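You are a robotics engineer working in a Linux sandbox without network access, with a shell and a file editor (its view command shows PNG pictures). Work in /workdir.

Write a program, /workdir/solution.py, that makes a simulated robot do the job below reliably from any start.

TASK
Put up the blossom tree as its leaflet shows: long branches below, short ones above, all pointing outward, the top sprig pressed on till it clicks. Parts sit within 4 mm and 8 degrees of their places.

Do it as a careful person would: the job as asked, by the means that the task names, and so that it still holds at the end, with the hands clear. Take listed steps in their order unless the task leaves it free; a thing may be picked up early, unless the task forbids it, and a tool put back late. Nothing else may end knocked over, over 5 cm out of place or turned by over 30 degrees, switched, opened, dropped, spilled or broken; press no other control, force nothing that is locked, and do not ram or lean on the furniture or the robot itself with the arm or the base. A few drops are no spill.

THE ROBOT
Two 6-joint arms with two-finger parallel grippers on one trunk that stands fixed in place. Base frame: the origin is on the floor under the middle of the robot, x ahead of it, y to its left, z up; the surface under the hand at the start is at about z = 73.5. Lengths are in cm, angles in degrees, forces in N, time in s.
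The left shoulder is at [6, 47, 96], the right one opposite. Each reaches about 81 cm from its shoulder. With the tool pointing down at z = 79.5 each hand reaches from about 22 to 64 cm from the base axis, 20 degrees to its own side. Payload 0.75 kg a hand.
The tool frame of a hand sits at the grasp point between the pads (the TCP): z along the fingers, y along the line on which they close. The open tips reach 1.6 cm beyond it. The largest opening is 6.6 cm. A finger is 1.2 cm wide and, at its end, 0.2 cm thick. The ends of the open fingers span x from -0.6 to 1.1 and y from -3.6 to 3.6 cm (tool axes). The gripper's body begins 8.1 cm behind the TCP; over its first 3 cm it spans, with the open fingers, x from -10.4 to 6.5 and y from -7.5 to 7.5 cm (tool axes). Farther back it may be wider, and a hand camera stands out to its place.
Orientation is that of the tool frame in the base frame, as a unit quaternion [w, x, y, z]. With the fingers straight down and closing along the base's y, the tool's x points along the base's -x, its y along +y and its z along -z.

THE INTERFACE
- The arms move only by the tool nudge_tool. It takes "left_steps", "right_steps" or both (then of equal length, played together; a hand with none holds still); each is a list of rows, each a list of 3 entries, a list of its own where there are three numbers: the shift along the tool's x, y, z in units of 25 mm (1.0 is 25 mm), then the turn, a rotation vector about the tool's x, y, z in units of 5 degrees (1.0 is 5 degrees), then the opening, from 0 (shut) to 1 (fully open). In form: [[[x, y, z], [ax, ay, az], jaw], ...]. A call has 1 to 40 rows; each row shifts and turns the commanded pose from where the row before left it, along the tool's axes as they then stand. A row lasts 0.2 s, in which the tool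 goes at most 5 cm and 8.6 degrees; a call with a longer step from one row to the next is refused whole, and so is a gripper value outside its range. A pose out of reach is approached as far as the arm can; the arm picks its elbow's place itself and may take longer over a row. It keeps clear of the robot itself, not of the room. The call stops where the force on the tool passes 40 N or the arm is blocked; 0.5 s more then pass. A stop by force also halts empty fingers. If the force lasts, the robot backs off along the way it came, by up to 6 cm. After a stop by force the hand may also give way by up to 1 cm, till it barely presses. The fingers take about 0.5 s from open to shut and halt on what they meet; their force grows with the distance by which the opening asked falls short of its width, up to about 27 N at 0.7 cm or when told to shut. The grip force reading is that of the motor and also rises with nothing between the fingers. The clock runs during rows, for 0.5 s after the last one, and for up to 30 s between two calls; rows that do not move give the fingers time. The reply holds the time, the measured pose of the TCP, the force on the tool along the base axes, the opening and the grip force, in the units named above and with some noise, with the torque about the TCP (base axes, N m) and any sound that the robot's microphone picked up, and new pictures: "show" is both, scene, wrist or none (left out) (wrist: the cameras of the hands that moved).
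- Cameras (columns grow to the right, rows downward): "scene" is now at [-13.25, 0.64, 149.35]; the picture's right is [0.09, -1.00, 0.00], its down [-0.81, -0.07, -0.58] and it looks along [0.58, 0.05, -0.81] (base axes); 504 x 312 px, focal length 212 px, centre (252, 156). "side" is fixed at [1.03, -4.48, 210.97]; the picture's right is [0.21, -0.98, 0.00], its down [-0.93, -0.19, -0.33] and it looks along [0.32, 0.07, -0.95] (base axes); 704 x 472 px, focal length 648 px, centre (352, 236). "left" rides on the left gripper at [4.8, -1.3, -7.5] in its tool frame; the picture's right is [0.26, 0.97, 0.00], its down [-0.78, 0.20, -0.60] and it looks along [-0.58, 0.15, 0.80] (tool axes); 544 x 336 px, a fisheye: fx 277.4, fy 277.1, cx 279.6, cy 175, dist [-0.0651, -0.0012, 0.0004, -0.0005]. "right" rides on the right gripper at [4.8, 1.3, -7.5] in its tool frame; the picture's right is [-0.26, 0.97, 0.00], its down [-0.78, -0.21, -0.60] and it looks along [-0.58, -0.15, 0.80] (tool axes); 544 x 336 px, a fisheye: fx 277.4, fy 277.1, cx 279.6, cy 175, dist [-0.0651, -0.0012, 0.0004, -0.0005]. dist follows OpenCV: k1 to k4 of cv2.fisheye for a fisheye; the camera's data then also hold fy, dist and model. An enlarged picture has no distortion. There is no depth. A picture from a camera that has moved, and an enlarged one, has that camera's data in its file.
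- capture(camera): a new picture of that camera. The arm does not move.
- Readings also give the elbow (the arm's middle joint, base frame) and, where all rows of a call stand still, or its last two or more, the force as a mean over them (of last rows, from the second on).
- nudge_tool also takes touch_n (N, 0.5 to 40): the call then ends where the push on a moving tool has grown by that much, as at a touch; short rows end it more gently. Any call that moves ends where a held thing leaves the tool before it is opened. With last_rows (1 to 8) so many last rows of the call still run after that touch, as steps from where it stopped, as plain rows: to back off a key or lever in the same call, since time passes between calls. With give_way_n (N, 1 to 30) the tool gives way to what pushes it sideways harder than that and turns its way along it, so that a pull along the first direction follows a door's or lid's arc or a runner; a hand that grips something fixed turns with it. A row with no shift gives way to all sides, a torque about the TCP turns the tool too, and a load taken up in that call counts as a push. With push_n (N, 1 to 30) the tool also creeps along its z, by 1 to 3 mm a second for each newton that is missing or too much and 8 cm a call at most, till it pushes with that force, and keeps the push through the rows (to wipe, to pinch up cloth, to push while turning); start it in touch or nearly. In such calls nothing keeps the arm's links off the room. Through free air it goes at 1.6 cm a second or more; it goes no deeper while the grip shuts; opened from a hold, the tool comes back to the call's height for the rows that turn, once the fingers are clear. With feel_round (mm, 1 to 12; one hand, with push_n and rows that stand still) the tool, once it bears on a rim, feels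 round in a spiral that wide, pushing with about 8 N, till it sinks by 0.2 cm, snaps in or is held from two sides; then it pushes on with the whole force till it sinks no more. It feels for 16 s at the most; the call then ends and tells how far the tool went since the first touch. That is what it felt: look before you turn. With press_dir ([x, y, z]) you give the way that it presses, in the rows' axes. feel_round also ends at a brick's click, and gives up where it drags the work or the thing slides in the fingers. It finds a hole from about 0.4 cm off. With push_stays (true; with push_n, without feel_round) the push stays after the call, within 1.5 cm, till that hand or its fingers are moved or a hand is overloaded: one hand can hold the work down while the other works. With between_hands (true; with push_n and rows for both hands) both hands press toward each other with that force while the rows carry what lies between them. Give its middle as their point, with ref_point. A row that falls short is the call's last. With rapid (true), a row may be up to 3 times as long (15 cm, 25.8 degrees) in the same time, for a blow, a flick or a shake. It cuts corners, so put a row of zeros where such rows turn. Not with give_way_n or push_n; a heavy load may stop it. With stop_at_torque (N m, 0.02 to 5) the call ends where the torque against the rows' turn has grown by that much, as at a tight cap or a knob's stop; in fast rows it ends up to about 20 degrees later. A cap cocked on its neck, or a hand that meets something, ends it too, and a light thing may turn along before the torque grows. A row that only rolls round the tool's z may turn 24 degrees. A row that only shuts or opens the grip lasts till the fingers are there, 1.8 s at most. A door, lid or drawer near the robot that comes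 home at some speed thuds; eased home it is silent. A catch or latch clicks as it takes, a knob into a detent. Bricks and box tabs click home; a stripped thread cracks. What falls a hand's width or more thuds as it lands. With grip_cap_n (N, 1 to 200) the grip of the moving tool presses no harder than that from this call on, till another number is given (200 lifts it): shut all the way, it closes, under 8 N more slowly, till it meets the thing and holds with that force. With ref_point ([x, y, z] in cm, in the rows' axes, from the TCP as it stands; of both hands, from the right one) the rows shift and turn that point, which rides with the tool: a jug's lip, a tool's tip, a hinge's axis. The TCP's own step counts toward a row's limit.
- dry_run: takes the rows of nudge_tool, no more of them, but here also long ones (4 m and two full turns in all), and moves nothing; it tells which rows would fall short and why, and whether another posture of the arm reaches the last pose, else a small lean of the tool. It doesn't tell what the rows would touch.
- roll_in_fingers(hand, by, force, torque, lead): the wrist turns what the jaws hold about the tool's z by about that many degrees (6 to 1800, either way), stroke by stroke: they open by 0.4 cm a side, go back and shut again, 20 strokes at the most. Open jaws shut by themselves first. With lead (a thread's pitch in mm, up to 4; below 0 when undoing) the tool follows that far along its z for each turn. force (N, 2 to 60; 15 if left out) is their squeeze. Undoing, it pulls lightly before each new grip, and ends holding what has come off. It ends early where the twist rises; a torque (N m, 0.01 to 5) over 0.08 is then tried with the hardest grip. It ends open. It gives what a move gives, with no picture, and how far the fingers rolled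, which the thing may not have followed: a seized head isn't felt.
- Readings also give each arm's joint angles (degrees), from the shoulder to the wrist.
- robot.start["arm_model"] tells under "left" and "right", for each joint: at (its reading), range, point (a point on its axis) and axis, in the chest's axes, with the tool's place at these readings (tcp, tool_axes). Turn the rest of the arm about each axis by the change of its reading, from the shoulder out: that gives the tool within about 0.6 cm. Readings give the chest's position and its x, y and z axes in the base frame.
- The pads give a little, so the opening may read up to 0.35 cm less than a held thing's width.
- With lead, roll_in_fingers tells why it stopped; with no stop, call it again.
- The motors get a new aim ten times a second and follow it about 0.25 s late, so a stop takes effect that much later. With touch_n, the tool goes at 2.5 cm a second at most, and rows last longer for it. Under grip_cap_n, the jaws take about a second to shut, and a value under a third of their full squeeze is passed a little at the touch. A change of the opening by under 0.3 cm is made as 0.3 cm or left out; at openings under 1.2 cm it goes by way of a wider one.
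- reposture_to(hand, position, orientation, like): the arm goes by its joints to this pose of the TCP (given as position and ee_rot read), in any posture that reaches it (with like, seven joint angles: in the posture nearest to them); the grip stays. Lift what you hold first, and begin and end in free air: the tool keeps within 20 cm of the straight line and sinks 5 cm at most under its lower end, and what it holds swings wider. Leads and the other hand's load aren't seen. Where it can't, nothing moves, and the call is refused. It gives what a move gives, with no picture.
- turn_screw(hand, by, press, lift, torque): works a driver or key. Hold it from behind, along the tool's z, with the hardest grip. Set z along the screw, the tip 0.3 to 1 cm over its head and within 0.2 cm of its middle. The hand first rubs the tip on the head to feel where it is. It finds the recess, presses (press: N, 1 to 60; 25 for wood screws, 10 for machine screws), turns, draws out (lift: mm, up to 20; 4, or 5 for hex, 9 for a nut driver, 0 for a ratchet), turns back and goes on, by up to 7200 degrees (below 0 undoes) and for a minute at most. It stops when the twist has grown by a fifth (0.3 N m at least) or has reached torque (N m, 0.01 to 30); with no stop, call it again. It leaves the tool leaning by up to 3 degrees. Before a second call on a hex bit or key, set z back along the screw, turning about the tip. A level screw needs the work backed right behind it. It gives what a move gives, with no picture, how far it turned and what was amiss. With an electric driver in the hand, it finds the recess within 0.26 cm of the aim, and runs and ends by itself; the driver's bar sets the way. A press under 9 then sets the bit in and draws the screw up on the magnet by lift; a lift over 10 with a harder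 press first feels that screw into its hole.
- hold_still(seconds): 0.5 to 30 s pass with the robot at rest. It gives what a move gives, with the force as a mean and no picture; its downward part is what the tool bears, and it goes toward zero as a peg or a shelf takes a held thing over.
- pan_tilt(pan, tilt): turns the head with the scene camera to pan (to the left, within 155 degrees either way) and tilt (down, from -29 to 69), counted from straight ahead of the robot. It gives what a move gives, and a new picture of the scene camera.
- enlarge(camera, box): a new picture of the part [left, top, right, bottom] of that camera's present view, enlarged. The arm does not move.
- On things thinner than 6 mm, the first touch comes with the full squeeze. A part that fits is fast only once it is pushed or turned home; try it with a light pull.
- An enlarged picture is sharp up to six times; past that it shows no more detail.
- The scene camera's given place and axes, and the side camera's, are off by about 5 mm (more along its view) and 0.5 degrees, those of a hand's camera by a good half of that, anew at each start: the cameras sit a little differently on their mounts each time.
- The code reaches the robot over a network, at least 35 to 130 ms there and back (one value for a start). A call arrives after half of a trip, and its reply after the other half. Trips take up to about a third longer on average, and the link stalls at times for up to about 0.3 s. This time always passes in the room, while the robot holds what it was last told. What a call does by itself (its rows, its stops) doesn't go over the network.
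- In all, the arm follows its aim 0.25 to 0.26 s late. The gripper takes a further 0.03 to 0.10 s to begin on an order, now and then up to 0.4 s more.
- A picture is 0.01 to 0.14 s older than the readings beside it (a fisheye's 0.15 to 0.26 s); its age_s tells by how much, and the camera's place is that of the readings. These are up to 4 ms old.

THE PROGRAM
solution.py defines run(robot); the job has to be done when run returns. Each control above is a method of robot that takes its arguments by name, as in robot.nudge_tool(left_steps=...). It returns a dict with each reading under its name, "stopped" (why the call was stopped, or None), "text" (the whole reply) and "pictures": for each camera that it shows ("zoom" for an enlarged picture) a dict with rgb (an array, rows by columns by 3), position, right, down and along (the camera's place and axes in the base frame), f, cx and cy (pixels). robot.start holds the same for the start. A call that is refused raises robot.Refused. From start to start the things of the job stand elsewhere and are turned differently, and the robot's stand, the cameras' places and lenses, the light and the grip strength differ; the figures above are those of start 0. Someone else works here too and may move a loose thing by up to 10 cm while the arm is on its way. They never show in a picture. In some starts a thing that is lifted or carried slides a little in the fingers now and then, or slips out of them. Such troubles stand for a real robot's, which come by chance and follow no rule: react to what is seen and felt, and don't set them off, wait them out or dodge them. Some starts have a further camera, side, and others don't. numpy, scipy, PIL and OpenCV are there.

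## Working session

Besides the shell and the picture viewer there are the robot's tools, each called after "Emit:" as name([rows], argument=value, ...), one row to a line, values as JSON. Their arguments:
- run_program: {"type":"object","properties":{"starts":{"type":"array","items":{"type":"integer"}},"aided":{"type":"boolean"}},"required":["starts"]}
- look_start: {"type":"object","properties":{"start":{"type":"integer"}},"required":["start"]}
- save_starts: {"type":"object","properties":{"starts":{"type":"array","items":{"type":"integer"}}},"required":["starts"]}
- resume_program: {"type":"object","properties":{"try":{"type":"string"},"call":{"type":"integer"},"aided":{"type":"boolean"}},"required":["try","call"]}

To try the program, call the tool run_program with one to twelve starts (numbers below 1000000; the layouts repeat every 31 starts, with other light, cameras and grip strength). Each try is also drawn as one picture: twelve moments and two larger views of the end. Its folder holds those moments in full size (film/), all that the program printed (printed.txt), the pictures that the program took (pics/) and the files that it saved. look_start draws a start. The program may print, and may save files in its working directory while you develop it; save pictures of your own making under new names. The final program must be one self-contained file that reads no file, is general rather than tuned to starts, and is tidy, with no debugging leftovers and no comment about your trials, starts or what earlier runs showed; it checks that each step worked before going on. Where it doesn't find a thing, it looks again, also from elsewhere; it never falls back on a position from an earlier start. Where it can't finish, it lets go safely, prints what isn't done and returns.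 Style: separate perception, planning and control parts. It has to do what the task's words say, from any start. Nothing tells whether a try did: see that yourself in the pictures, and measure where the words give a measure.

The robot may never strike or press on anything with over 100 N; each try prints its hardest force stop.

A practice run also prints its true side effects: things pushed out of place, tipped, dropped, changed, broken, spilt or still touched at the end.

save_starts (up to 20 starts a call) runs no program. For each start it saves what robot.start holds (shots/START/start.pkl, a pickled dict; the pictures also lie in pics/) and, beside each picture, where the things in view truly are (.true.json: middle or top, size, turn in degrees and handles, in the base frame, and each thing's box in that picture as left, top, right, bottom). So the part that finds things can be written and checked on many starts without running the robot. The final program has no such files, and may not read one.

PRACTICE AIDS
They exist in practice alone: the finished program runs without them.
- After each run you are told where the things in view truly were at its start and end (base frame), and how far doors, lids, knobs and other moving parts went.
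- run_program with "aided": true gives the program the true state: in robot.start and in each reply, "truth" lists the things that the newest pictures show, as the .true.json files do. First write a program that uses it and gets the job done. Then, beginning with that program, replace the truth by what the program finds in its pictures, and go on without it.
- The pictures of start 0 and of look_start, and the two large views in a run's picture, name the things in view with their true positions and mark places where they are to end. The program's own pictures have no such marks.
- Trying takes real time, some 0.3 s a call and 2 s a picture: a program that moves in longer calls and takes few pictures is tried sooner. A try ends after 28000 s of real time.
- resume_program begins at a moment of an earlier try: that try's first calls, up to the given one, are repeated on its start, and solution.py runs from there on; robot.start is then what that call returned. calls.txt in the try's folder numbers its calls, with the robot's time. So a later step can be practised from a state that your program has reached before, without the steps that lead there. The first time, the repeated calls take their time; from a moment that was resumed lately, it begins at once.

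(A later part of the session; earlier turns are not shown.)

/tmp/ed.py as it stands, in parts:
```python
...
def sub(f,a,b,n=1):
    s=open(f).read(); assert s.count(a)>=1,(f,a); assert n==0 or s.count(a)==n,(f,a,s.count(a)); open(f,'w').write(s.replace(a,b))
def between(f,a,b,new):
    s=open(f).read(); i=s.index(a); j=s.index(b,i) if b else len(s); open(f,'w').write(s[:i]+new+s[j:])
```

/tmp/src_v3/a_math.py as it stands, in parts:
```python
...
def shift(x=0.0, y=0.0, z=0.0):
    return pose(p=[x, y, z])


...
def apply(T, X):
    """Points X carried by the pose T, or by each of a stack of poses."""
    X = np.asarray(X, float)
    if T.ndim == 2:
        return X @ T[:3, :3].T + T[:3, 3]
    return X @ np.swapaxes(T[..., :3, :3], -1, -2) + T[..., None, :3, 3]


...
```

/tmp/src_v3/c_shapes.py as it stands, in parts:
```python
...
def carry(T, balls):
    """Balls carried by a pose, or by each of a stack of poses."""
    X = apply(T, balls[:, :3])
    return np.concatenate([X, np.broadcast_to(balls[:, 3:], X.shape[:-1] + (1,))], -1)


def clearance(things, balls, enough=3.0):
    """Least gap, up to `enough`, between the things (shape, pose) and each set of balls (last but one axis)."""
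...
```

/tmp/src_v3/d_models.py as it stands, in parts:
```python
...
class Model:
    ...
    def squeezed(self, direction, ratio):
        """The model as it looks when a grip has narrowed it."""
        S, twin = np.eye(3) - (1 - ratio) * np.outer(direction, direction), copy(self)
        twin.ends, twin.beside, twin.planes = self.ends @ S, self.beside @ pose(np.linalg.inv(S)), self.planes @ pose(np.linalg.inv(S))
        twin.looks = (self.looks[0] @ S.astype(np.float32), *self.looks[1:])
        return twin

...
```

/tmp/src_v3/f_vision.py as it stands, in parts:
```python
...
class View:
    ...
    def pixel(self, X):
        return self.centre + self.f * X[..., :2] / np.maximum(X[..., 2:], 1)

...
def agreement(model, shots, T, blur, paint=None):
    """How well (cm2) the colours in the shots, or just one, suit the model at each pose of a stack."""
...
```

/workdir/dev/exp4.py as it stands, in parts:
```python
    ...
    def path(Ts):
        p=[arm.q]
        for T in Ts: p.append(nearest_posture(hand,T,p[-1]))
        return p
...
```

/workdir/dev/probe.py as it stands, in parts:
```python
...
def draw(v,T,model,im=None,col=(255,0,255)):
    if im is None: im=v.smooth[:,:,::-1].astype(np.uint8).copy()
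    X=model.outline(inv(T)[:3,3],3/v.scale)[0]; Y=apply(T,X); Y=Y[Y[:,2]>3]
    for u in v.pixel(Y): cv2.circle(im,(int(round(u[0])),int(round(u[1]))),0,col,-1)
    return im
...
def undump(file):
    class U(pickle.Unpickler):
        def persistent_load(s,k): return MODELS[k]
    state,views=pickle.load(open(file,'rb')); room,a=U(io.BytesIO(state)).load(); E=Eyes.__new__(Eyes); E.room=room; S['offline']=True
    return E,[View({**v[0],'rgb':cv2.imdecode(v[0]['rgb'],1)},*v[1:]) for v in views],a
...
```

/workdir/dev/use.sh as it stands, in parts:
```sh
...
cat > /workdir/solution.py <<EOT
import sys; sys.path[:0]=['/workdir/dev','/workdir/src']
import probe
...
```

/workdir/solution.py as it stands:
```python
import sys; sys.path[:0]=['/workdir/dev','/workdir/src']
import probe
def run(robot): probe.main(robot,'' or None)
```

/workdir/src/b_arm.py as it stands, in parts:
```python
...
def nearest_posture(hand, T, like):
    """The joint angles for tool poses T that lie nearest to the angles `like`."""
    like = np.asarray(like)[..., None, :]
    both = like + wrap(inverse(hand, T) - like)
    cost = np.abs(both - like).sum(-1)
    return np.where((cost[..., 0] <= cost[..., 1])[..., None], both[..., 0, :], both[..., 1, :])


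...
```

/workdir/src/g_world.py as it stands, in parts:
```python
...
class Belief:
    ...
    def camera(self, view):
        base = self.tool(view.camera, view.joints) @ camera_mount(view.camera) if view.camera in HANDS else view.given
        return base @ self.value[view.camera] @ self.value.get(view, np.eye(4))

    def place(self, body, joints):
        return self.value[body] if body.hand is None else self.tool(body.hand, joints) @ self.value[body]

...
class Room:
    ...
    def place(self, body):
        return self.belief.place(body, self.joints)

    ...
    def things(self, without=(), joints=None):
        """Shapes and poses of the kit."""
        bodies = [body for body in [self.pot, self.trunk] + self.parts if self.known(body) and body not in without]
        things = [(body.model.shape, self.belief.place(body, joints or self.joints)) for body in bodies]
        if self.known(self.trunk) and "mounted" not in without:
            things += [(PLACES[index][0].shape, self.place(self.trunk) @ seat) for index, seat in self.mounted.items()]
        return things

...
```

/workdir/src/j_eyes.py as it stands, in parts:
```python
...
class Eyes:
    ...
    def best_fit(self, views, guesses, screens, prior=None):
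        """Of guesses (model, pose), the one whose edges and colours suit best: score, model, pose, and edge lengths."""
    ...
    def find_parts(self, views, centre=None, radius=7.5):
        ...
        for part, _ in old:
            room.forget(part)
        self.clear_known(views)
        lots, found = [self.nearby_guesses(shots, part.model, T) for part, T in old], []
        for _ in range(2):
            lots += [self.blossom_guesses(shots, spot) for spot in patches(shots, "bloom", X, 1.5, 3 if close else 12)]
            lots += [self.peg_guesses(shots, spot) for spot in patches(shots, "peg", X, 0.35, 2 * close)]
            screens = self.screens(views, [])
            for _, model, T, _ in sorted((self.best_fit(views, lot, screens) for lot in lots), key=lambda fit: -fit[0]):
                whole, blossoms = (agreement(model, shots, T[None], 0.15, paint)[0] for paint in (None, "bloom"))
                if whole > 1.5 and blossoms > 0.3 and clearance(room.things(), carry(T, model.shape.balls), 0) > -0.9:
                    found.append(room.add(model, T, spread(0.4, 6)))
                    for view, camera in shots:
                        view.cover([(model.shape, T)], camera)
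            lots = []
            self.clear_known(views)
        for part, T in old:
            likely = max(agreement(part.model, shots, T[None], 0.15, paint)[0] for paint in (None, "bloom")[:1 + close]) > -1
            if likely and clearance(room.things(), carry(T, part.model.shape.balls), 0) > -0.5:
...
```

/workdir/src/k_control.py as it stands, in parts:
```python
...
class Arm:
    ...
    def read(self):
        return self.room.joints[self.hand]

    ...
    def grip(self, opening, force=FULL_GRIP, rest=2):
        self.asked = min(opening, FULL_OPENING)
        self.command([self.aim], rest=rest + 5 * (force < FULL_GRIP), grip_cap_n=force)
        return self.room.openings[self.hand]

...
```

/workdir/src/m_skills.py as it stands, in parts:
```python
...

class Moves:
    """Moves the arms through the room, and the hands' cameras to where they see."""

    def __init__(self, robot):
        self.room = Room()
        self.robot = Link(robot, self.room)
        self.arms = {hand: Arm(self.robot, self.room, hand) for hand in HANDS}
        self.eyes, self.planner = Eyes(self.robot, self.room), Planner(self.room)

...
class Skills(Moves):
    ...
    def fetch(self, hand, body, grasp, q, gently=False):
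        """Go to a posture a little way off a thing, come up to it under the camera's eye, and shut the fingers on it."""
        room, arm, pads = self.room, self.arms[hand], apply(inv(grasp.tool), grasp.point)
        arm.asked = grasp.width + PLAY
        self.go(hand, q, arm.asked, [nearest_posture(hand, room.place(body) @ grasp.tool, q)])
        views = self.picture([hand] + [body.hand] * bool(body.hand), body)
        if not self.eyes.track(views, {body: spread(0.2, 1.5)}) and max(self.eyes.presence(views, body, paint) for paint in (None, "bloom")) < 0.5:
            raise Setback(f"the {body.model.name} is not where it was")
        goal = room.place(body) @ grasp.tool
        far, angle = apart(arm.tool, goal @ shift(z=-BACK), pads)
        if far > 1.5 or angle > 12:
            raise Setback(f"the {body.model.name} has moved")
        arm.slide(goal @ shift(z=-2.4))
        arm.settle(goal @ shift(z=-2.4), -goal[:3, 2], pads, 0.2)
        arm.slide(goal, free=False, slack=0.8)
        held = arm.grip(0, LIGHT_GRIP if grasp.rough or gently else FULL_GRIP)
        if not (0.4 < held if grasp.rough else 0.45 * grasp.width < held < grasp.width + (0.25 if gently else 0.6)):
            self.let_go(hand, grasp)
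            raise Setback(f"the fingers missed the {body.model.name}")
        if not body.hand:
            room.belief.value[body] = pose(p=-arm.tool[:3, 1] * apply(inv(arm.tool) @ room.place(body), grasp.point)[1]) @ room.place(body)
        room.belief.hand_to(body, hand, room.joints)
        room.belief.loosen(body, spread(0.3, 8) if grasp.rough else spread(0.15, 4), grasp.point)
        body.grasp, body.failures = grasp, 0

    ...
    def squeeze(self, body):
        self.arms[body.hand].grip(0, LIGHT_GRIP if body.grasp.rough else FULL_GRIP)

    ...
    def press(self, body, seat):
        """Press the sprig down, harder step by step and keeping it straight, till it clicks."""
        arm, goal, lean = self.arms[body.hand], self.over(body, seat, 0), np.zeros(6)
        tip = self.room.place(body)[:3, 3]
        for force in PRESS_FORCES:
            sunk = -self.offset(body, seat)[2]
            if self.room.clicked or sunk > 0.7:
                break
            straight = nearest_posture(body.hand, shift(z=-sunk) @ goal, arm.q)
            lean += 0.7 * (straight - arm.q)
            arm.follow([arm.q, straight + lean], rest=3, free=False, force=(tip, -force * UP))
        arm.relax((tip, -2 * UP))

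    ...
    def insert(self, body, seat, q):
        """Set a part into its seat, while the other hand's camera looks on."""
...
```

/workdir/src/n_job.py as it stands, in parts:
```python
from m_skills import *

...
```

```bash
cd /workdir && grep -n "def squeezed" -A14 src/d_models.py; ls runs | tail -12; for r in runs/025_start* runs/021_start*; do echo $r; grep -E "sp[a-z]* [0-9]+/|:sp |shut" $r/log.txt | awk '/:sp/{f=1} f' | cut -c1-150 | tail -12; done
```

```text
87:    def squeezed(self, direction, ratio):
88-        """The model as it looks when a grip has narrowed it."""
89-        S, twin = np.eye(3) - (1 - ratio) * np.outer(direction, direction), copy(self)
90-        twin.ends, twin.beside, twin.planes = self.ends @ S, self.beside @ pose(np.linalg.inv(S)), self.planes @ pose(np.linalg.inv(S))
91-        twin.looks = (self.looks[0] @ S.astype(np.float32), *self.looks[1:])
92-        return twin
93-
94-    def outline(self, eye, spacing):
95-        """Points on the edges that an eye sees: place, direction, outward side (zero on a crease) and paint."""
96-        front = self.beside @ np.r_[eye, 1] > 0
97-        rim = front[:, 0] != front[:, 1]
98-        edges = np.flatnonzero(rim | (front.all(1) & self.creased))
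99-        lengths = np.linalg.norm(self.ends[edges, 1] - self.ends[edges, 0], axis=1)
100-        marks = np.arange(spacing / 2, lengths.sum(), spacing)
101-        k = np.searchsorted(np.cumsum(lengths), marks)
020_start32
021_start1
021_start13
021_start19
021_start4
022_start4
023_start4
024_start4
025_start2
025_start3
025_start5
025_start8
runs/025_start2
[613 1107s]  obs r:sp 9/9 -> sprig 0.18cm 0.3d 
[617 1114s]  shut right 1.49 26.9
[620 1115s]   obs r:sp 4/4 s:sp 6/9 -> sprig 0.06cm 1.3d 
[626 1129s]  obs l:sp 5/8 r:sp 3/6 s:sp 5/5 l:tr 26/30 r:tr 24/38 s:tr 39/53 -> sprig 0.15cm 1.1d  trunk 0.02cm 0.1d 
[630 1130s]   obs l:sp 6/8 r:sp 3/6 s:sp 4/5 l:tr 26/29 r:tr 24/38 s:tr 39/53 -> sprig 0.05cm 0.8d  trunk 0.02cm 0.0d 
[639 1141s]   obs l:sp 4/7 r:sp 2/7 s:sp 3/4 l:tr 23/27 r:tr 22/34 s:tr 32/46 -> sprig 0.06cm 1.8d  trunk 0.02cm 0.0d 
[648 1151s]   obs l:sp 8/8 r:sp 9/9 s:sp 7/9 -> sprig 0.01cm 0.1d 
runs/025_start3
[528 908s]  shut right 1.66 33.2
[533 911s]  obs l:sp 0/0 r:sp 5/5 s:sp 9/11 -> sprig 0.33cm 3.5d 
[539 931s]  obs l:sp 5/5 r:sp 2/3 -> sprig 0.10cm 0.8d 
[541 934s]  shut right 1.36 33.0
[558 952s]  obs r:sp 2/7 s:sp 5/5 -> sprig 0.08cm 1.5d 
[563 969s]  obs l:sp 7/8 r:sp 2/6 -> sprig 0.03cm 0.8d 
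[566 974s]  shut left 2.0 33.3
[571 977s]  obs r:sp 4/5 l:sp 3/5 s:sp 6/9 -> sprig 0.16cm 3.6d 
[577 993s]  obs l:sp 4/10 r:sp 7/9 s:sp 4/6 l:tr 54/72 r:tr 11/45 s:tr 46/58 -> sprig 0.06cm 1.0d  trunk 0.03cm 0.0d 
[581 995s]   obs l:sp 4/8 r:sp 6/8 s:sp 5/6 l:tr 51/68 r:tr 34/47 s:tr 43/56 -> sprig 0.08cm 1.7d  trunk 0.09cm 0.1d 
[590 1006s]   obs l:sp 5/9 r:sp 6/8 s:sp 4/6 l:tr 44/64 r:tr 32/43 s:tr 40/51 -> sprig 0.05cm 2.1d  trunk 0.02cm 0.1d 
[594 1008s]   obs l:sp 4/10 r:sp 6/9 s:sp 4/5 l:tr 42/58 r:tr 32/44 s:tr 42/51 -> sprig 0.03cm 1.8d  trunk 0.03cm 0.1d 
runs/025_start5
[442 813s]  shut right 0.92 32.6
[469 856s]  obs r:sp 9/9 -> sprig 0.13cm 0.5d 
[472 861s]  shut right 1.46 33.1
[475 863s]   obs r:sp 3/4 s:sp 5/5 -> sprig 0.07cm 0.5d 
[482 884s]  obs l:sp 4/4 r:sp 3/6 s:sp 0/0 l:tr 42/48 r:tr 22/35 s:tr 11/16 -> sprig 0.22cm 0.8d  trunk 0.02cm 0.1d 
[486 886s]   obs l:sp 6/6 r:sp 3/6 s:sp 0/0 l:tr 40/47 r:tr 19/32 s:tr 12/15 -> sprig 0.07cm 0.4d  trunk 0.01cm 0.1d 
[495 897s]   obs l:sp 6/6 r:sp 2/6 s:sp 0/0 l:tr 39/46 r:tr 15/32 s:tr 12/16 -> sprig 0.05cm 0.7d  trunk 0.10cm 0.8d 
[499 899s]   obs l:sp 6/6 r:sp 3/5 s:sp 0/0 l:tr 42/48 r:tr 16/31 s:tr 12/17 -> sprig 0.07cm 0.4d  trunk 0.14cm 0.8d 
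[508 910s]   obs l:sp 6/6 r:sp 3/5 s:sp 0/0 l:tr 39/47 r:tr 17/31 s:tr 12/14 -> sprig 0.04cm 0.5d  trunk 0.09cm 0.4d 
[512 912s]   obs l:sp 6/6 r:sp 3/5 s:sp 0/0 l:tr 42/48 r:tr 17/29 s:tr 11/15 -> sprig 0.01cm 0.2d  trunk 0.07cm 0.4d 
[521 923s]   obs l:sp 5/5 r:sp 2/5 s:sp 0/0 l:tr 35/41 r:tr 14/28 s:tr 13/15 -> sprig 0.03cm 0.8d  trunk 0.05cm 0.1d 
[530 933s]   obs l:sp 8/8 r:sp 7/9 s:sp 0/0 -> sprig 0.05cm 0.4d 
runs/025_start8
[658 1111s]  obs l:sp 4/8 r:sp 7/9 s:sp 0/0 l:tr 59/80 r:tr 56/70 s:tr 38/52 -> sprig 0.45cm 1.8d  trunk 0.04cm 0.3d 
[662 1113s]   obs l:sp 3/8 r:sp 7/11 s:sp 0/0 l:tr 59/81 r:tr 54/69 s:tr 34/46 -> sprig 0.09cm 2.0d  trunk 0.02cm 0.0d 
[671 1124s]   obs l:sp 3/9 r:sp 7/10 s:sp 1/1 l:tr 44/61 r:tr 49/63 s:tr 31/42 -> sprig LOST trunk 0.01cm 0.2d 
[671 1124s]   obs l:sp 3/9 r:sp 8/10 s:sp 1/1 l:tr 44/61 r:tr 49/63 s:tr 31/42 -> sprig 0.27cm 5.0d  trunk 0.01cm 0.2d 
[675 1127s]   obs l:sp 3/10 r:sp 7/10 s:sp 1/3 l:tr 38/55 r:tr 47/63 s:tr 32/43 -> sprig LOST trunk 0.04cm 0.2d 
[675 1127s]   obs l:sp 2/10 r:sp 7/9 s:sp 2/4 l:tr 38/55 r:tr 47/63 s:tr 32/43 -> sprig LOST trunk 0.04cm 0.2d 
[679 1131s]   obs l:sp 3/9 r:sp 8/10 s:sp 2/4 l:tr 42/57 r:tr 48/64 s:tr 33/43 -> sprig LOST trunk 0.04cm 0.2d 
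[679 1131s]   obs l:sp 2/7 r:sp 8/11 s:sp 2/6 l:tr 42/56 r:tr 48/64 s:tr 33/43 -> sprig LOST trunk 0.04cm 0.2d 
[683 1134s]   obs l:sp 2/9 r:sp 8/10 s:sp 1/4 l:tr 41/58 r:tr 48/63 s:tr 32/43 -> sprig LOST trunk 0.01cm 0.1d 
[683 1134s]   obs l:sp 2/9 r:sp 6/10 s:sp 2/4 l:tr 41/58 r:tr 48/63 s:tr 32/43 -> sprig LOST trunk 0.01cm 0.1d 
[696 1150s]   obs l:sp 9/9 r:sp 8/8 s:sp 10/11 -> sprig 0.15cm 0.3d 
[711 1169s]  obs l:sp 10/11 -> sprig 0.37cm 2.3d 
runs/021_start1
[767 1271s]  shut right 2.1 33.1
[789 1298s]  shut left 0.66 33.3
[799 1313s]  shut right 1.33 33.3
[831 1365s]  obs r:sp 9/9 -> sprig 0.12cm 1.0d 
[834 1370s]  shut right 1.47 33.5
[837 1371s]   obs r:sp 4/4 s:sp 0/0 -> sprig 0.06cm 0.9d 
[844 1396s]  obs l:sp 6/6 r:sp 2/6 s:sp 0/0 l:tr 12/34 r:tr 22/31 s:tr 14/33 -> sprig 0.08cm 2.0d  trunk LOST
[844 1396s]  obs l:sp 5/6 r:sp 2/6 s:sp 0/0 l:tr 12/34 r:tr 22/31 s:tr 14/33 -> sprig 0.07cm 1.0d  trunk LOST
[848 1403s]  obs l:sp 3/4 r:sp 4/7 s:sp 0/0 l:tr 45/53 r:tr 22/33 s:tr 14/34 -> sprig 0.09cm 1.3d  trunk 0.05cm 0.1d 
[852 1405s]   obs l:sp 5/5 r:sp 4/7 s:sp 0/0 l:tr 45/52 r:tr 23/33 s:tr 7/13 -> sprig 0.07cm 0.7d  trunk 0.02cm 0.1d 
[859 1413s]   obs l:sp 6/7 r:sp 4/6 s:sp 0/0 l:tr 40/48 r:tr 15/27 s:tr 1/2 -> sprig 0.16cm 0.6d  trunk 0.02cm 0.1d 
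[867 1420s]   obs l:sp 8/9 r:sp 8/9 s:sp 0/0 -> sprig 0.04cm 0.2d 
runs/021_start13
[437 728s]  shut left 1.48 33.1
[440 730s]   obs l:sp 5/6 s:sp 0/0 -> sprig 0.09cm 1.5d 
[443 744s]  shut left 1.48 33.0
[445 748s]  shut left 1.48 33.2
[458 765s]  obs l:sp 4/5 s:sp 0/0 -> sprig 0.02cm 1.0d 
[463 786s]  obs r:sp 5/5 l:sp 4/5 -> sprig 0.10cm 0.8d 
[466 791s]  shut right 1.94 32.7
[471 794s]  obs l:sp 10/10 r:sp 4/5 s:sp 3/3 -> sprig 0.19cm 1.0d 
[476 810s]  obs l:sp 7/7 r:sp 4/5 s:sp 5/6 l:tr 38/44 r:tr 60/99 s:tr 30/42 -> sprig 0.05cm 1.1d  trunk 0.02cm 0.1d 
[480 812s]   obs l:sp 7/8 r:sp 4/4 s:sp 5/6 l:tr 36/42 r:tr 55/85 s:tr 29/41 -> sprig 0.03cm 0.3d  trunk 0.03cm 0.0d 
[487 819s]   obs l:sp 7/8 r:sp 5/5 s:sp 5/6 l:tr 32/40 r:tr 55/86 s:tr 28/39 -> sprig 0.04cm 0.5d  trunk 0.02cm 0.1d 
[496 828s]   obs l:sp 10/11 r:sp 5/6 s:sp 6/9 -> sprig 0.03cm 0.5d 
runs/021_start19
[668 1216s]  obs r:sp 6/11 s:sp 5/9 -> sprig 1.11cm 12.1d 
[672 1232s]  obs l:sp 1/6 r:sp 5/10 -> sprig LOST
[672 1232s]  obs l:sp 1/5 r:sp 6/8 -> sprig LOST
[673 1235s]  shut right 3.74 9.2
[685 1255s]  obs r:sp 8/11 s:sp 0/1 -> sprig 0.64cm 1.2d 
[695 1286s]  obs r:sp 11/11 -> sprig 0.15cm 0.7d 
[698 1290s]  shut right 1.47 26.1
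[701 1292s]   obs r:sp 7/7 s:sp 7/7 -> sprig 0.07cm 1.9d 
[707 1311s]  obs l:sp 7/7 r:sp 6/7 s:sp 0/0 l:tr 41/49 r:tr 33/44 s:tr 10/13 -> sprig 0.08cm 0.7d  trunk 0.06cm 0.4d 
[711 1312s]   obs l:sp 7/7 r:sp 6/7 s:sp 0/0 l:tr 40/49 r:tr 34/46 s:tr 7/9 -> sprig 0.02cm 0.8d  trunk 0.01cm 0.0d 
[716 1316s]   obs l:sp 8/8 r:sp 9/9 s:sp 0/0 l:tr 34/44 r:tr 33/44 s:tr 0/2 -> sprig 0.01cm 0.5d  trunk 0.02cm 0.1d 
[725 1326s]   obs l:sp 8/11 r:sp 9/10 s:sp 2/2 -> sprig 0.02cm 0.1d 
runs/021_start4
[776 1374s]  obs r:sp 10/11 -> sprig 0.13cm 0.7d 
[780 1380s]  shut right 1.44 32.4
[783 1382s]   obs r:sp 6/7 s:sp 4/4 -> sprig 0.11cm 3.1d 
[786 1389s]  obs r:sp 5/7 s:sp 0/0 -> sprig 0.01cm 0.3d 
[795 1411s]  obs r:sp 9/9 -> sprig 0.08cm 0.7d 
[798 1416s]  shut right 1.47 33.3
[801 1418s]   obs r:sp 3/3 s:sp 0/0 -> sprig 0.03cm 0.3d 
[805 1428s]  obs r:sp 4/4 s:sp 0/0 r:tr 15/24 s:tr 28/40 -> sprig 0.02cm 0.1d  trunk 0.04cm 0.1d 
[808 1430s]   obs r:sp 4/4 s:sp 0/0 r:tr 14/24 s:tr 27/38 -> sprig 0.01cm 0.2d  trunk 0.03cm 0.1d 
[816 1441s]   obs r:sp 4/4 s:sp 0/0 r:tr 14/20 s:tr 15/22 -> sprig 0.08cm 0.4d  trunk 0.01cm 0.1d 
[824 1450s]   obs r:sp 8/9 s:sp 0/1 -> sprig 0.04cm 0.4d 
```

```bash
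cd /workdir && sed -n '/^def edge_terms/,$p' src/f_vision.py
```

```text
def edge_terms(view, camera, T, model, marks, reach):
    """Normal equations for the thing's pose from the edge points found; and the lengths (cm) matched and open to view."""
    X, edge, normal, found, open_ = marks
    Y = apply(inv(camera) @ T, X)
    miss = ((view.pixel(Y) - edge) * normal).sum(1) * Y[:, 2] / view.f
    slope = np.c_[normal, -(normal * Y[:, :2]).sum(1) / Y[:, 2]] @ camera[:3, :3].T
    J = np.c_[slope, np.cross((X - model.shape.middle) @ T[:3, :3].T, slope)]
    length, blur = EDGE_SPACING / view.scale, 1 / view.scale
    weight = found * length / (0.02 ** 2 + (0.3 * blur) ** 2) / (1 + (miss / max(0.4 * reach, 0.8 * blur)) ** 2) ** 2
    matched = found & open_ & (np.abs(miss) < max(CLOSE_ENOUGH, 0.8 * blur))
    return (J.T * weight) @ J, (J.T * weight) @ miss, length * np.array([matched.sum(), open_.sum()])


def snap(model, shots, T, screens, reaches=(0.45, 0.3, 0.2, 0.12, 0.08)):
    """Pull a pose onto the edges in the shots (view, camera pose); also gives the lengths matched and open to view."""
    tether, total = np.diag(spread(0.2, 5) ** -2), np.zeros(6)
    for reach in reaches:
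        marks = [view.edges(model, inv(camera) @ T, reach, hides) for (view, camera), hides in zip(shots, screens)]
        for _ in range(2):
            H, g, lengths = map(sum, zip(*(edge_terms(view, camera, T, model, m, reach) for (view, camera), m in zip(shots, marks))))
            step = -np.linalg.solve(H + tether, g + tether @ total)
            T, total = moved(T, step, apply(T, model.shape.middle)), total + step
    return T, lengths / len(shots)


def agreement(model, shots, T, blur, paint=None):
    """How well (cm2) the colours in the shots, or just one, suit the model at each pose of a stack."""
    points, layers, weights = model.looks
    total = np.zeros(len(T))
    for view, camera in shots:
        for first in range(0, len(T), 2000):
            M = (inv(camera) @ T[first:first + 2000]).astype(np.float32)
            toward = -(apply(M, [model.shape.middle]) @ M[:, :3, :3])[:, 0]
            side = (toward @ model.SIDES.T).argmax(1)
            X = points[side] @ np.swapaxes(M[:, :3, :3], 1, 2) + M[:, None, :3, 3]
            uv = view.centre.astype(np.float32) + np.float32(view.f) * X[..., :2] / np.maximum(X[..., 2:], 1)
            counted = True if paint is None else layers[side] == PAINTS.index(paint)
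            total[first:first + 2000] += (view.read(view.evidence(blur), layers[side], uv) * counted).sum(1) * weights[side]
    return total / len(shots)


def jiggle(T, about, steps):
    """Each pose shifted and turned, about a point of the thing, by its row of steps."""
    out, pivot = T.copy(), apply(T, [about])[:, 0]
    out[:, :3, :3] = rot(steps[:, 3:]) @ T[:, :3, :3]
    out[:, :3, 3] = pivot + steps[:, :3] - out[:, :3, :3] @ about
    return out


def distinct(model, T, score, count, gap):
    """The best poses that differ from each other."""
    order = np.argsort(-score)[:40 * count]
    marks = apply(T[order], model.shape.middle + 4 * np.eye(3) - 1).reshape(len(order), -1)
    kept, open_ = [], np.ones(len(order), bool)
    while open_.any() and len(kept) < count:
        kept.append(open_.argmax())
        open_ &= np.abs(marks - marks[kept[-1]]).max(1) > gap
    return order[kept]


def climb(model, shots, T, prior, stride=spread(0.5, 9), keep=24):
    """From a stack of guesses to the few poses, best first, that the colours and the prior like most."""
    score = agreement(model, shots, T, 0.4) + prior(T)
    for size, blur, count in ((1, 0.4, keep), (0.7, 0.4, keep), (0.5, 0.15, keep // 2), (0.3, 0.15, keep // 3), (0.2, 0.15, 5), (0.12, 0.15, 4)):
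        T = T[distinct(model, T, score, count, 1.2)]
        for _ in range(2):
            steps = RANDOM.normal(size=(len(T), 40, 6)) * stride * size
            steps[:, 0] = 0
            tried = jiggle(np.repeat(T, 40, 0), model.shape.middle, steps.reshape(-1, 6))
            scores = (agreement(model, shots, tried, blur) + prior(tried)).reshape(len(T), 40)
            T, score = tried.reshape(-1, 40, 4, 4)[np.arange(len(T)), scores.argmax(1)], scores.max(1)
    order = distinct(model, T, score, 4, 1.2)
    return T[order], score[order]


@lru_cache(maxsize=None)
def all_turns():
    """Orientations about 14 degrees apart."""
    poles = np.array([frame(np.zeros(3), z, [0.6, 0.7, 0.1]) for z in sphere_points(200)])
    return (poles[:, None] @ np.array([turn(2, a) for a in np.arange(0, 360, 15)])).reshape(-1, 4, 4)


def patches(shots, paint, X, size, count):
    """The points, among X, round which the shots show most of a paint."""
    share = np.ones(len(X))
    for view, camera in shots:
        uv = view.pixel(apply(inv(camera), X))
        dense = view.blurred(np.where(view.covered, np.float32(0.06), view.layer(paint) + 0.1 * view.layer("finger")), size)
        value = np.concatenate([view.read(dense[None], 0, part[None])[0] for part in np.array_split(uv, 1 + len(X) // 30000)])
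        share *= np.where(view.holds(uv), value, 0.08)
    share, found = share ** (1 / len(shots)), []
    while len(found) < count and share.max() > 0.14:
        found.append(X[share.argmax()])
        share[np.linalg.norm((X - found[-1]) * [1, 1, 0.6], axis=1) < 2.4 * size] = 0
    return found
```

```bash
cd /workdir && cat > dev/d8.py <<'EOF'
import sys,glob
from probe import *
import probe
for f in sys.argv[1:]:
    E,views,bodies=undump(f); R=E.room; b=[b for b in bodies if b.model is SPRIG][0]
    print(f,R.openings[b.hand],[v.camera for v in views])
    screens=E.screens(views,[b]); best=None
    for r in (.6,.65,.7,.75,.8,.85,.9,.95,1):
        form=SPRIG.squeezed(R.belief.value[b][1,:3],r)
        fit=E.best_fit(views,[(form,R.place(b))],screens,lambda T:[0])
        print(r,round(fit[0],2),fit[3])
        if best is None or fit[0]>best[0]: best=fit
    ims=[]
    for v in views[:2]:
        C=inv(R.belief.camera(v)); im=draw(v,C@best[2],best[1]); u=v.pixel(apply(C@best[2],[[0,0,1.2]]))[0].astype(int); h=int(3*v.scale)
        raw=v.smooth[:,:,::-1].astype(np.uint8)
        for i in (raw,im): ims.append(cv2.resize(cv2.getRectSubPix(i,(2*h,2*h),tuple(map(float,u))),(330,330)))
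    cv2.imwrite('/tmp/m1.jpg',np.hstack(ims))
EOF
ls runs/025_start8/dump | grep lost | tail -8; dev/py dev/d8.py runs/025_start8/dump/0671_lost.pkl
```

```text
0485_lost.pkl
0629_lost.pkl
0633_lost.pkl
0637_lost.pkl
0671_lost.pkl
0675_lost.pkl
0679_lost.pkl
0683_lost.pkl
runs/025_start8/dump/0671_lost.pkl 1.86 ['left', 'right', 'scene']
0.6 3.93 [3.07 6.46]
0.65 3.74 [3.09 6.52]
0.7 3.9 [3.33 6.48]
0.75 3.77 [3.03 6.26]
0.8 3.82 [3.56 6.64]
0.85 3.89 [4.22 6.89]
0.9 3.77 [3.87 6.51]
0.95 3.44 [3.25 5.95]
1 3.16 [2.99 5.81]
```

View /tmp/m1.jpg

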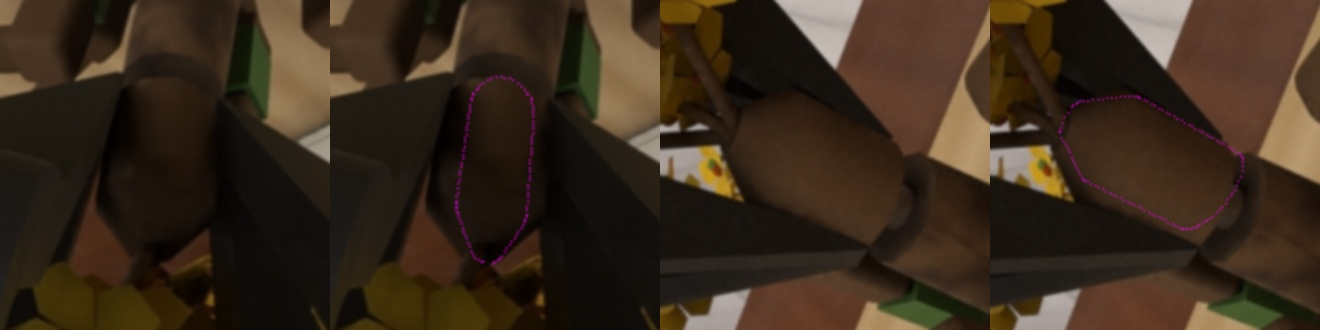

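```bash
cd /workdir && cat > /tmp/e1.py <<'EOF'
import sys; sys.path.insert(0,'/workdir/dev')
from ed import *
sub('j_eyes','''            for _, model, T, _ in sorted((self.best_fit(views, lot, screens) for lot in lots), key=lambda fit: -fit[0]):
                whole, blossoms = (agreement(model, shots, T[None], 0.15, paint)[0] for paint in (None, "bloom"))
                if whole > 1.5 and blossoms > 0.3 and clearance(room.things(), carry(T, model.shape.balls), 0) > -0.9:''',
'''            for _, model, T, (matched, open_) in sorted((self.best_fit(views, lot, screens) for lot in lots), key=lambda fit: -fit[0]):
                whole, blossoms = (agreement(model, shots, T[None], 0.15, paint)[0] for paint in (None, "bloom"))
                sharp = matched > max(0.8 * open_, 2.5 * LEAST_EDGE[model.name])
                if whole > 1.5 and blossoms > 0.3 - 1.3 * sharp and clearance(room.things(), carry(T, model.shape.balls), 0) > -0.9:''')
sub('m_skills','''        held = arm.grip(0, LIGHT_GRIP if grasp.rough or gently else FULL_GRIP)''','''        held = arm.grip(0, LIGHT_GRIP if gently else grip_force(body.model, grasp))''')
sub('m_skills','''        self.arms[body.hand].grip(0, LIGHT_GRIP if body.grasp.rough else FULL_GRIP)''','''        self.arms[body.hand].grip(0, grip_force(body.model, body.grasp))''')
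sub('m_skills','''class Moves:''','''def grip_force(model, grasp):
    """Blossoms, and the sprig's thin cap, are held lightly."""
    return LIGHT_GRIP if grasp.rough or model is SPRIG else FULL_GRIP


class Moves:''')
sub('m_skills','''            straight = nearest_posture(body.hand, shift(z=-sunk) @ goal, arm.q)
''','''            if force > LIGHT_GRIP:
                arm.grip(0, 1.2 * force)
            straight = nearest_posture(body.hand, shift(z=-sunk) @ goal, arm.q)
''')
EOF
cat dev/ed.py dev/use.sh dev/exp4.py; dev/py /tmp/e1.py; ls runs/025_start5/ck | sort -n | tail -5; grep -n "step sprig" runs/025_start*/log.txt
```

```text
import re
def sub(f,a,b,n=1):
    s=open(f).read(); assert s.count(a)>=1,(f,a); assert n==0 or s.count(a)==n,(f,a,s.count(a)); open(f,'w').write(s.replace(a,b))
def between(f,a,b,new):
    s=open(f).read(); i=s.index(a); j=s.index(b,i) if b else len(s); open(f,'w').write(s[:i]+new+s[j:])
#!/bin/bash
# solution.py := instrumented development version; optional checkpoint to resume from
cat > /workdir/solution.py <<EOT
import sys; sys.path[:0]=['/workdir/dev','/workdir/src']
import probe
def run(robot): probe.main(robot,'$1' or None)
EOT
from probe import *
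def run(robot):
    J=restore('/workdir/runs/021_start4/ck/277.pkl',robot); R,P=J.room,J.planner
    b=[p for p in R.parts if p.model is LONG][0]; g=grasps_for(LONG); hand='left'; arm=J.arms[hand]
    cost,q=P.pick_costs(LONG,R.place(b),P.scenery(b)); cost,q=cost[0],q[0]
    def truth():
        J.eyes.enlarge('scene',[100,50,400,300]); return np.array(min((t for t in S['truth'] if 'long' in t['name']),key=lambda t:norm(np.array(t['centre'])-[68.4,12.1,78.8]))['centre'])
    def path(Ts):
        p=[arm.q]
        for T in Ts: p.append(nearest_posture(hand,T,p[-1]))
        return p
    ks=[k for k in np.argsort(cost[:g.firm])[:7] if np.isfinite(cost[k])]; home=truth()
    for k in ks:
        G=g.each[k]; print('site',G.site,'tool y',G.tool[:3,1],'z',G.tool[:3,2],'cost %.1f'%cost[k],np.degrees(q[k]).round())
        for cap,amp in ((8,1),(14,1)):
            try:
                arm.asked=G.width+PLAY; B0=R.place(b)
                J.go(hand,nearest_posture(hand,B0@G.tool@shift(z=-BACK),q[k]),arm.asked)
                J.eyes.track(J.picture([hand],b),{b:spread(.2,1.5)}); B0=R.place(b); goal=B0@G.tool
                arm.slide(goal@shift(z=-2.4)); arm.settle(goal@shift(z=-2.4),-goal[:3,2],apply(inv(G.tool),G.point),.2); arm.slide(goal,free=False,slack=.8)
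                t0=truth(); w=arm.grip(0,cap)
                T0=arm.tool; txt=f'  {cap} w {w} d0 {t0-home}'
                radial=unit((T0[:3,3]-SHOULDER[hand])*[1,1,0])
                def at(h,tilt=0,out=0): return pose(p=out*radial)@B0@shift(z=h-1)@turn(1,tilt)@shift(z=1)@inv(B0)@T0
                def wob(h0,h1):
                    ts=np.linspace(0,1,25)[1:]
                    arm.follow(path([at(h0+(h1-h0)*t,2+3*amp*np.sin(4*np.pi*t),.25*amp*np.sin(6*np.pi*t)) for t in ts]),rest=2,free=False)
                for h0,h1 in ((0,.7),(.7,1.2),(1.2,1.7)):
                    wob(h0,h1); d=truth()-t0
                    txt+=f' | {arm.tool[2,3]-T0[2,3]:.2f} {d[2]:.1f} F {np.round(S["reply"]["left_ft_force"]).astype(int)}'
                    if d[2]>.7: break
                wob(h1,-.3); 
                if truth()[2]-home[2]>.25: wob(-.3,-.9)
                J.let_go(hand,G); print(txt,'back',truth()-home)
                if norm(truth()-home)>2: return
            except Setback as e:
                print('  setback',e); J.let_go(hand,G)
434.pkl
447.pkl
467.pkl
475.pkl
539.pkl
runs/025_start2/log.txt:463:[610 1087s] ---- step sprig cpu 228
runs/025_start2/log.txt:473:[620 1115s] ---- step sprig cpu 237
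runs/025_start3/log.txt:352:[470 789s] ---- step sprig cpu 114
runs/025_start3/log.txt:361:[479 813s] ---- step sprig cpu 123
runs/025_start3/log.txt:380:[503 850s] ---- step sprig cpu 125
runs/025_start3/log.txt:392:[519 879s] ---- step sprig cpu 128
runs/025_start3/log.txt:403:[533 911s] ---- step sprig cpu 129
runs/025_start3/log.txt:422:[556 952s] ---- step sprig cpu 132
runs/025_start3/log.txt:434:[571 977s] ---- step sprig cpu 133
runs/025_start3/log.txt:468:[613 1023s] ---- step sprig cpu 138
runs/025_start3/log.txt:482:[637 1055s] ---- step sprig cpu 142
runs/025_start3/log.txt:494:[657 1074s] ---- step sprig cpu 143
runs/025_start3/log.txt:508:[681 1106s] ---- step sprig cpu 148
runs/025_start3/log.txt:524:[709 1142s] ---- step sprig cpu 152
runs/025_start5/log.txt:350:[467 842s] ---- step sprig cpu 104
runs/025_start5/log.txt:359:[475 863s] ---- step sprig cpu 113
runs/025_start8/log.txt:430:[571 929s] ---- step sprig cpu 126
runs/025_start8/log.txt:439:[581 955s] ---- step sprig cpu 135
runs/025_start8/log.txt:449:[595 989s] ---- step sprig cpu 137
runs/025_start8/log.txt:460:[609 1017s] ---- step sprig cpu 138
runs/025_start8/log.txt:471:[623 1046s] ---- step sprig cpu 139
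runs/025_start8/log.txt:494:[651 1096s] ---- step sprig cpu 145
runs/025_start8/log.txt:547:[709 1164s] ---- step sprig cpu 156
runs/025_start8/log.txt:561:[723 1176s] ---- step sprig cpu 157
runs/025_start8/log.txt:577:[751 1215s] ---- step sprig cpu 160
runs/025_start8/log.txt:594:[780 1257s] ---- step sprig cpu 168
runs/025_start8/log.txt:618:[824 1328s] ---- step sprig cpu 183Traceback (most recent call last):
  File "/tmp/e1.py", line 3, in <module>
    sub('j_eyes','''            for _, model, T, _ in sorted((self.best_fit(views, lot, screens) for lot in lots), key=lambda fit: -fit[0]):
    ~~~^^^^^^^^^^^^^^^^^^^^^^^^^^^^^^^^^^^^^^^^^^^^^^^^^^^^^^^^^^^^^^^^^^^^^^^^^^^^^^^^^^^^^^^^^^^^^^^^^^^^^^^^^^^^^^^^^^^^^^^^^^^^^^^^^^^^^
                    whole, blossoms = (agreement(model, shots, T[None], 0.15, paint)[0] for paint in (None, "bloom"))
                    ^^^^^^^^^^^^^^^^^^^^^^^^^^^^^^^^^^^^^^^^^^^^^^^^^^^^^^^^^^^^^^^^^^^^^^^^^^^^^^^^^^^^^^^^^^^^^^^^^
    ...<3 lines>...
                    sharp = matched > max(0.8 * open_, 2.5 * LEAST_EDGE[model.name])
                    ^^^^^^^^^^^^^^^^^^^^^^^^^^^^^^^^^^^^^^^^^^^^^^^^^^^^^^^^^^^^^^^^
                    if whole > 1.5 and blossoms > 0.3 - 1.3 * sharp and clearance(room.things(), carry(T, model.shape.balls), 0) > -0.9:''')
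                    ^^^^^^^^^^^^^^^^^^^^^^^^^^^^^^^^^^^^^^^^^^^^^^^^^^^^^^^^^^^^^^^^^^^^^^^^^^^^^^^^^^^^^^^^^^^^^^^^^^^^^^^^^^^^^^^^^^^^^^^^
  File "/workdir/dev/ed.py", line 3, in sub
    s=open(f).read(); assert s.count(a)>=1,(f,a); assert n==0 or s.count(a)==n,(f,a,s.count(a)); open(f,'w').write(s.replace(a,b))
      ~~~~^^^
FileNotFoundError: [Errno 2] No such file or directory: 'j_eyes'
```

```bash
cd /workdir && python3 - <<'EOF'
s=open('dev/ed.py').read()
s=s.replace("def sub(f,a,b,n=1):\n","def _f(f): return f if '.' in f else f'/workdir/src/{f}.py'\ndef sub(f,a,b,n=1):\n    f=_f(f)\n").replace("def between(f,a,b,new):\n","def between(f,a,b,new):\n    f=_f(f)\n")
open('dev/ed.py','w').write(s)
EOF
dev/py /tmp/e1.py && (dev/py dev/p1.py 0 4 10 12 13 > /tmp/p1a.txt 2>&1 & dev/py dev/p1.py 0 16 17 19 > /tmp/p1b.txt 2>&1; wait; cat /tmp/p1a.txt /tmp/p1b.txt | grep -E "start|sprig|no |slide|Error|lay")
```

```text
start 4 [ 57.28 -32.69] [95, 53]
  short [ 77. -33.] tilt 121 pick r1 28.6 aside (1s) lay [56. -5. 77.] tilt 139 4s
  sprig [ 52. -16.] tilt 92 pick r0 24.6 aside (1s) lay [41. -2. 76.] tilt 87 3s
  sprig [41. -2.] tilt 87 pick r0 24.6  (1s) lay [ 41. -18.  77.] tilt 63 3s
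  sprig [ 41. -18.] tilt 63 pick r0 3.0  (1s) put 2.3 1s
start 10 [53.96  5.19] [64, 71]
  sprig [ 53. -11.] tilt 92 pick r0 2.1  (1s) put 0.7 1s
start 12 [48.85  0.93] [63, 64]
  long [59. 14.] tilt 2 pick l0 26.1 aside (2s) lay [33. 17. 79.] tilt 46 6s
  long [40. 14.] tilt 2 pick l0 24.4 aside (2s) lay [33.  2. 76.] tilt 31 6s
  sprig [ 63. -17.] tilt 92 pick r0 24.9  (1s) lay [ 59. -26.  76.] tilt 89 4s
  sprig [ 59. -26.] tilt 89 pick r0 4.0  (1s) put 2.1 1s
start 13 [60.47 -7.1 ] [77, 68]
  slide right site 3 4.6 by [-8.  0.] 0 7.3->1.5 17s
  short [ 44. -21.] tilt 2 pick r0 24.3 aside (2s) lay [ 66. -25.  76.] tilt 44 5s
  short [ 52. -20.] tilt 1 pick r0 24.4 aside (1s) lay [ 35. -10.  76.] tilt 41 5s
  sprig [39.  5.] tilt 93 pick l0 24.7  (1s) lay [37. 20. 76.] tilt 101 4s
  sprig [37. 20.] tilt 101 pick l0 2.9  (1s) put 2.2 1s
start 16 [ 61.13 -14.68] [83, 64]
  sprig [ 51. -32.] tilt 104 pick r0 1.5  (1s) put 0.6 1s
start 17 [53.56 -4.14] [70, 64]
  sprig [47.  8.] tilt 92 pick l0 25.0 aside (2s) lay [41. 18. 76.] tilt 94 4s
  short [ 53. -22.] tilt 87 pick r1 31.8 aside (2s) lay [ 38. -25.  76.] tilt 91 5s
  sprig [41. 18.] tilt 94 pick l0 1.2  (1s) put 0.6 1s
start 19 [ 64.45 -14.46] [85, 67]
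  slide right site 3 4.6 by [-6.93  4.  ] 20 7.3->2.4 10s
  sprig [ 48. -18.] tilt 92 pick r0 27.1 aside (2s) lay [ 36. -16.  76.] tilt 89 4s
  sprig [ 36. -16.] tilt 89 pick r0 1.3  (1s) put 0.7 1s
```

```bash
cd /workdir && dev/use.sh && rm -rf /tmp/src_v4 && cp -r src /tmp/src_v4
```

```text
(no output)
```

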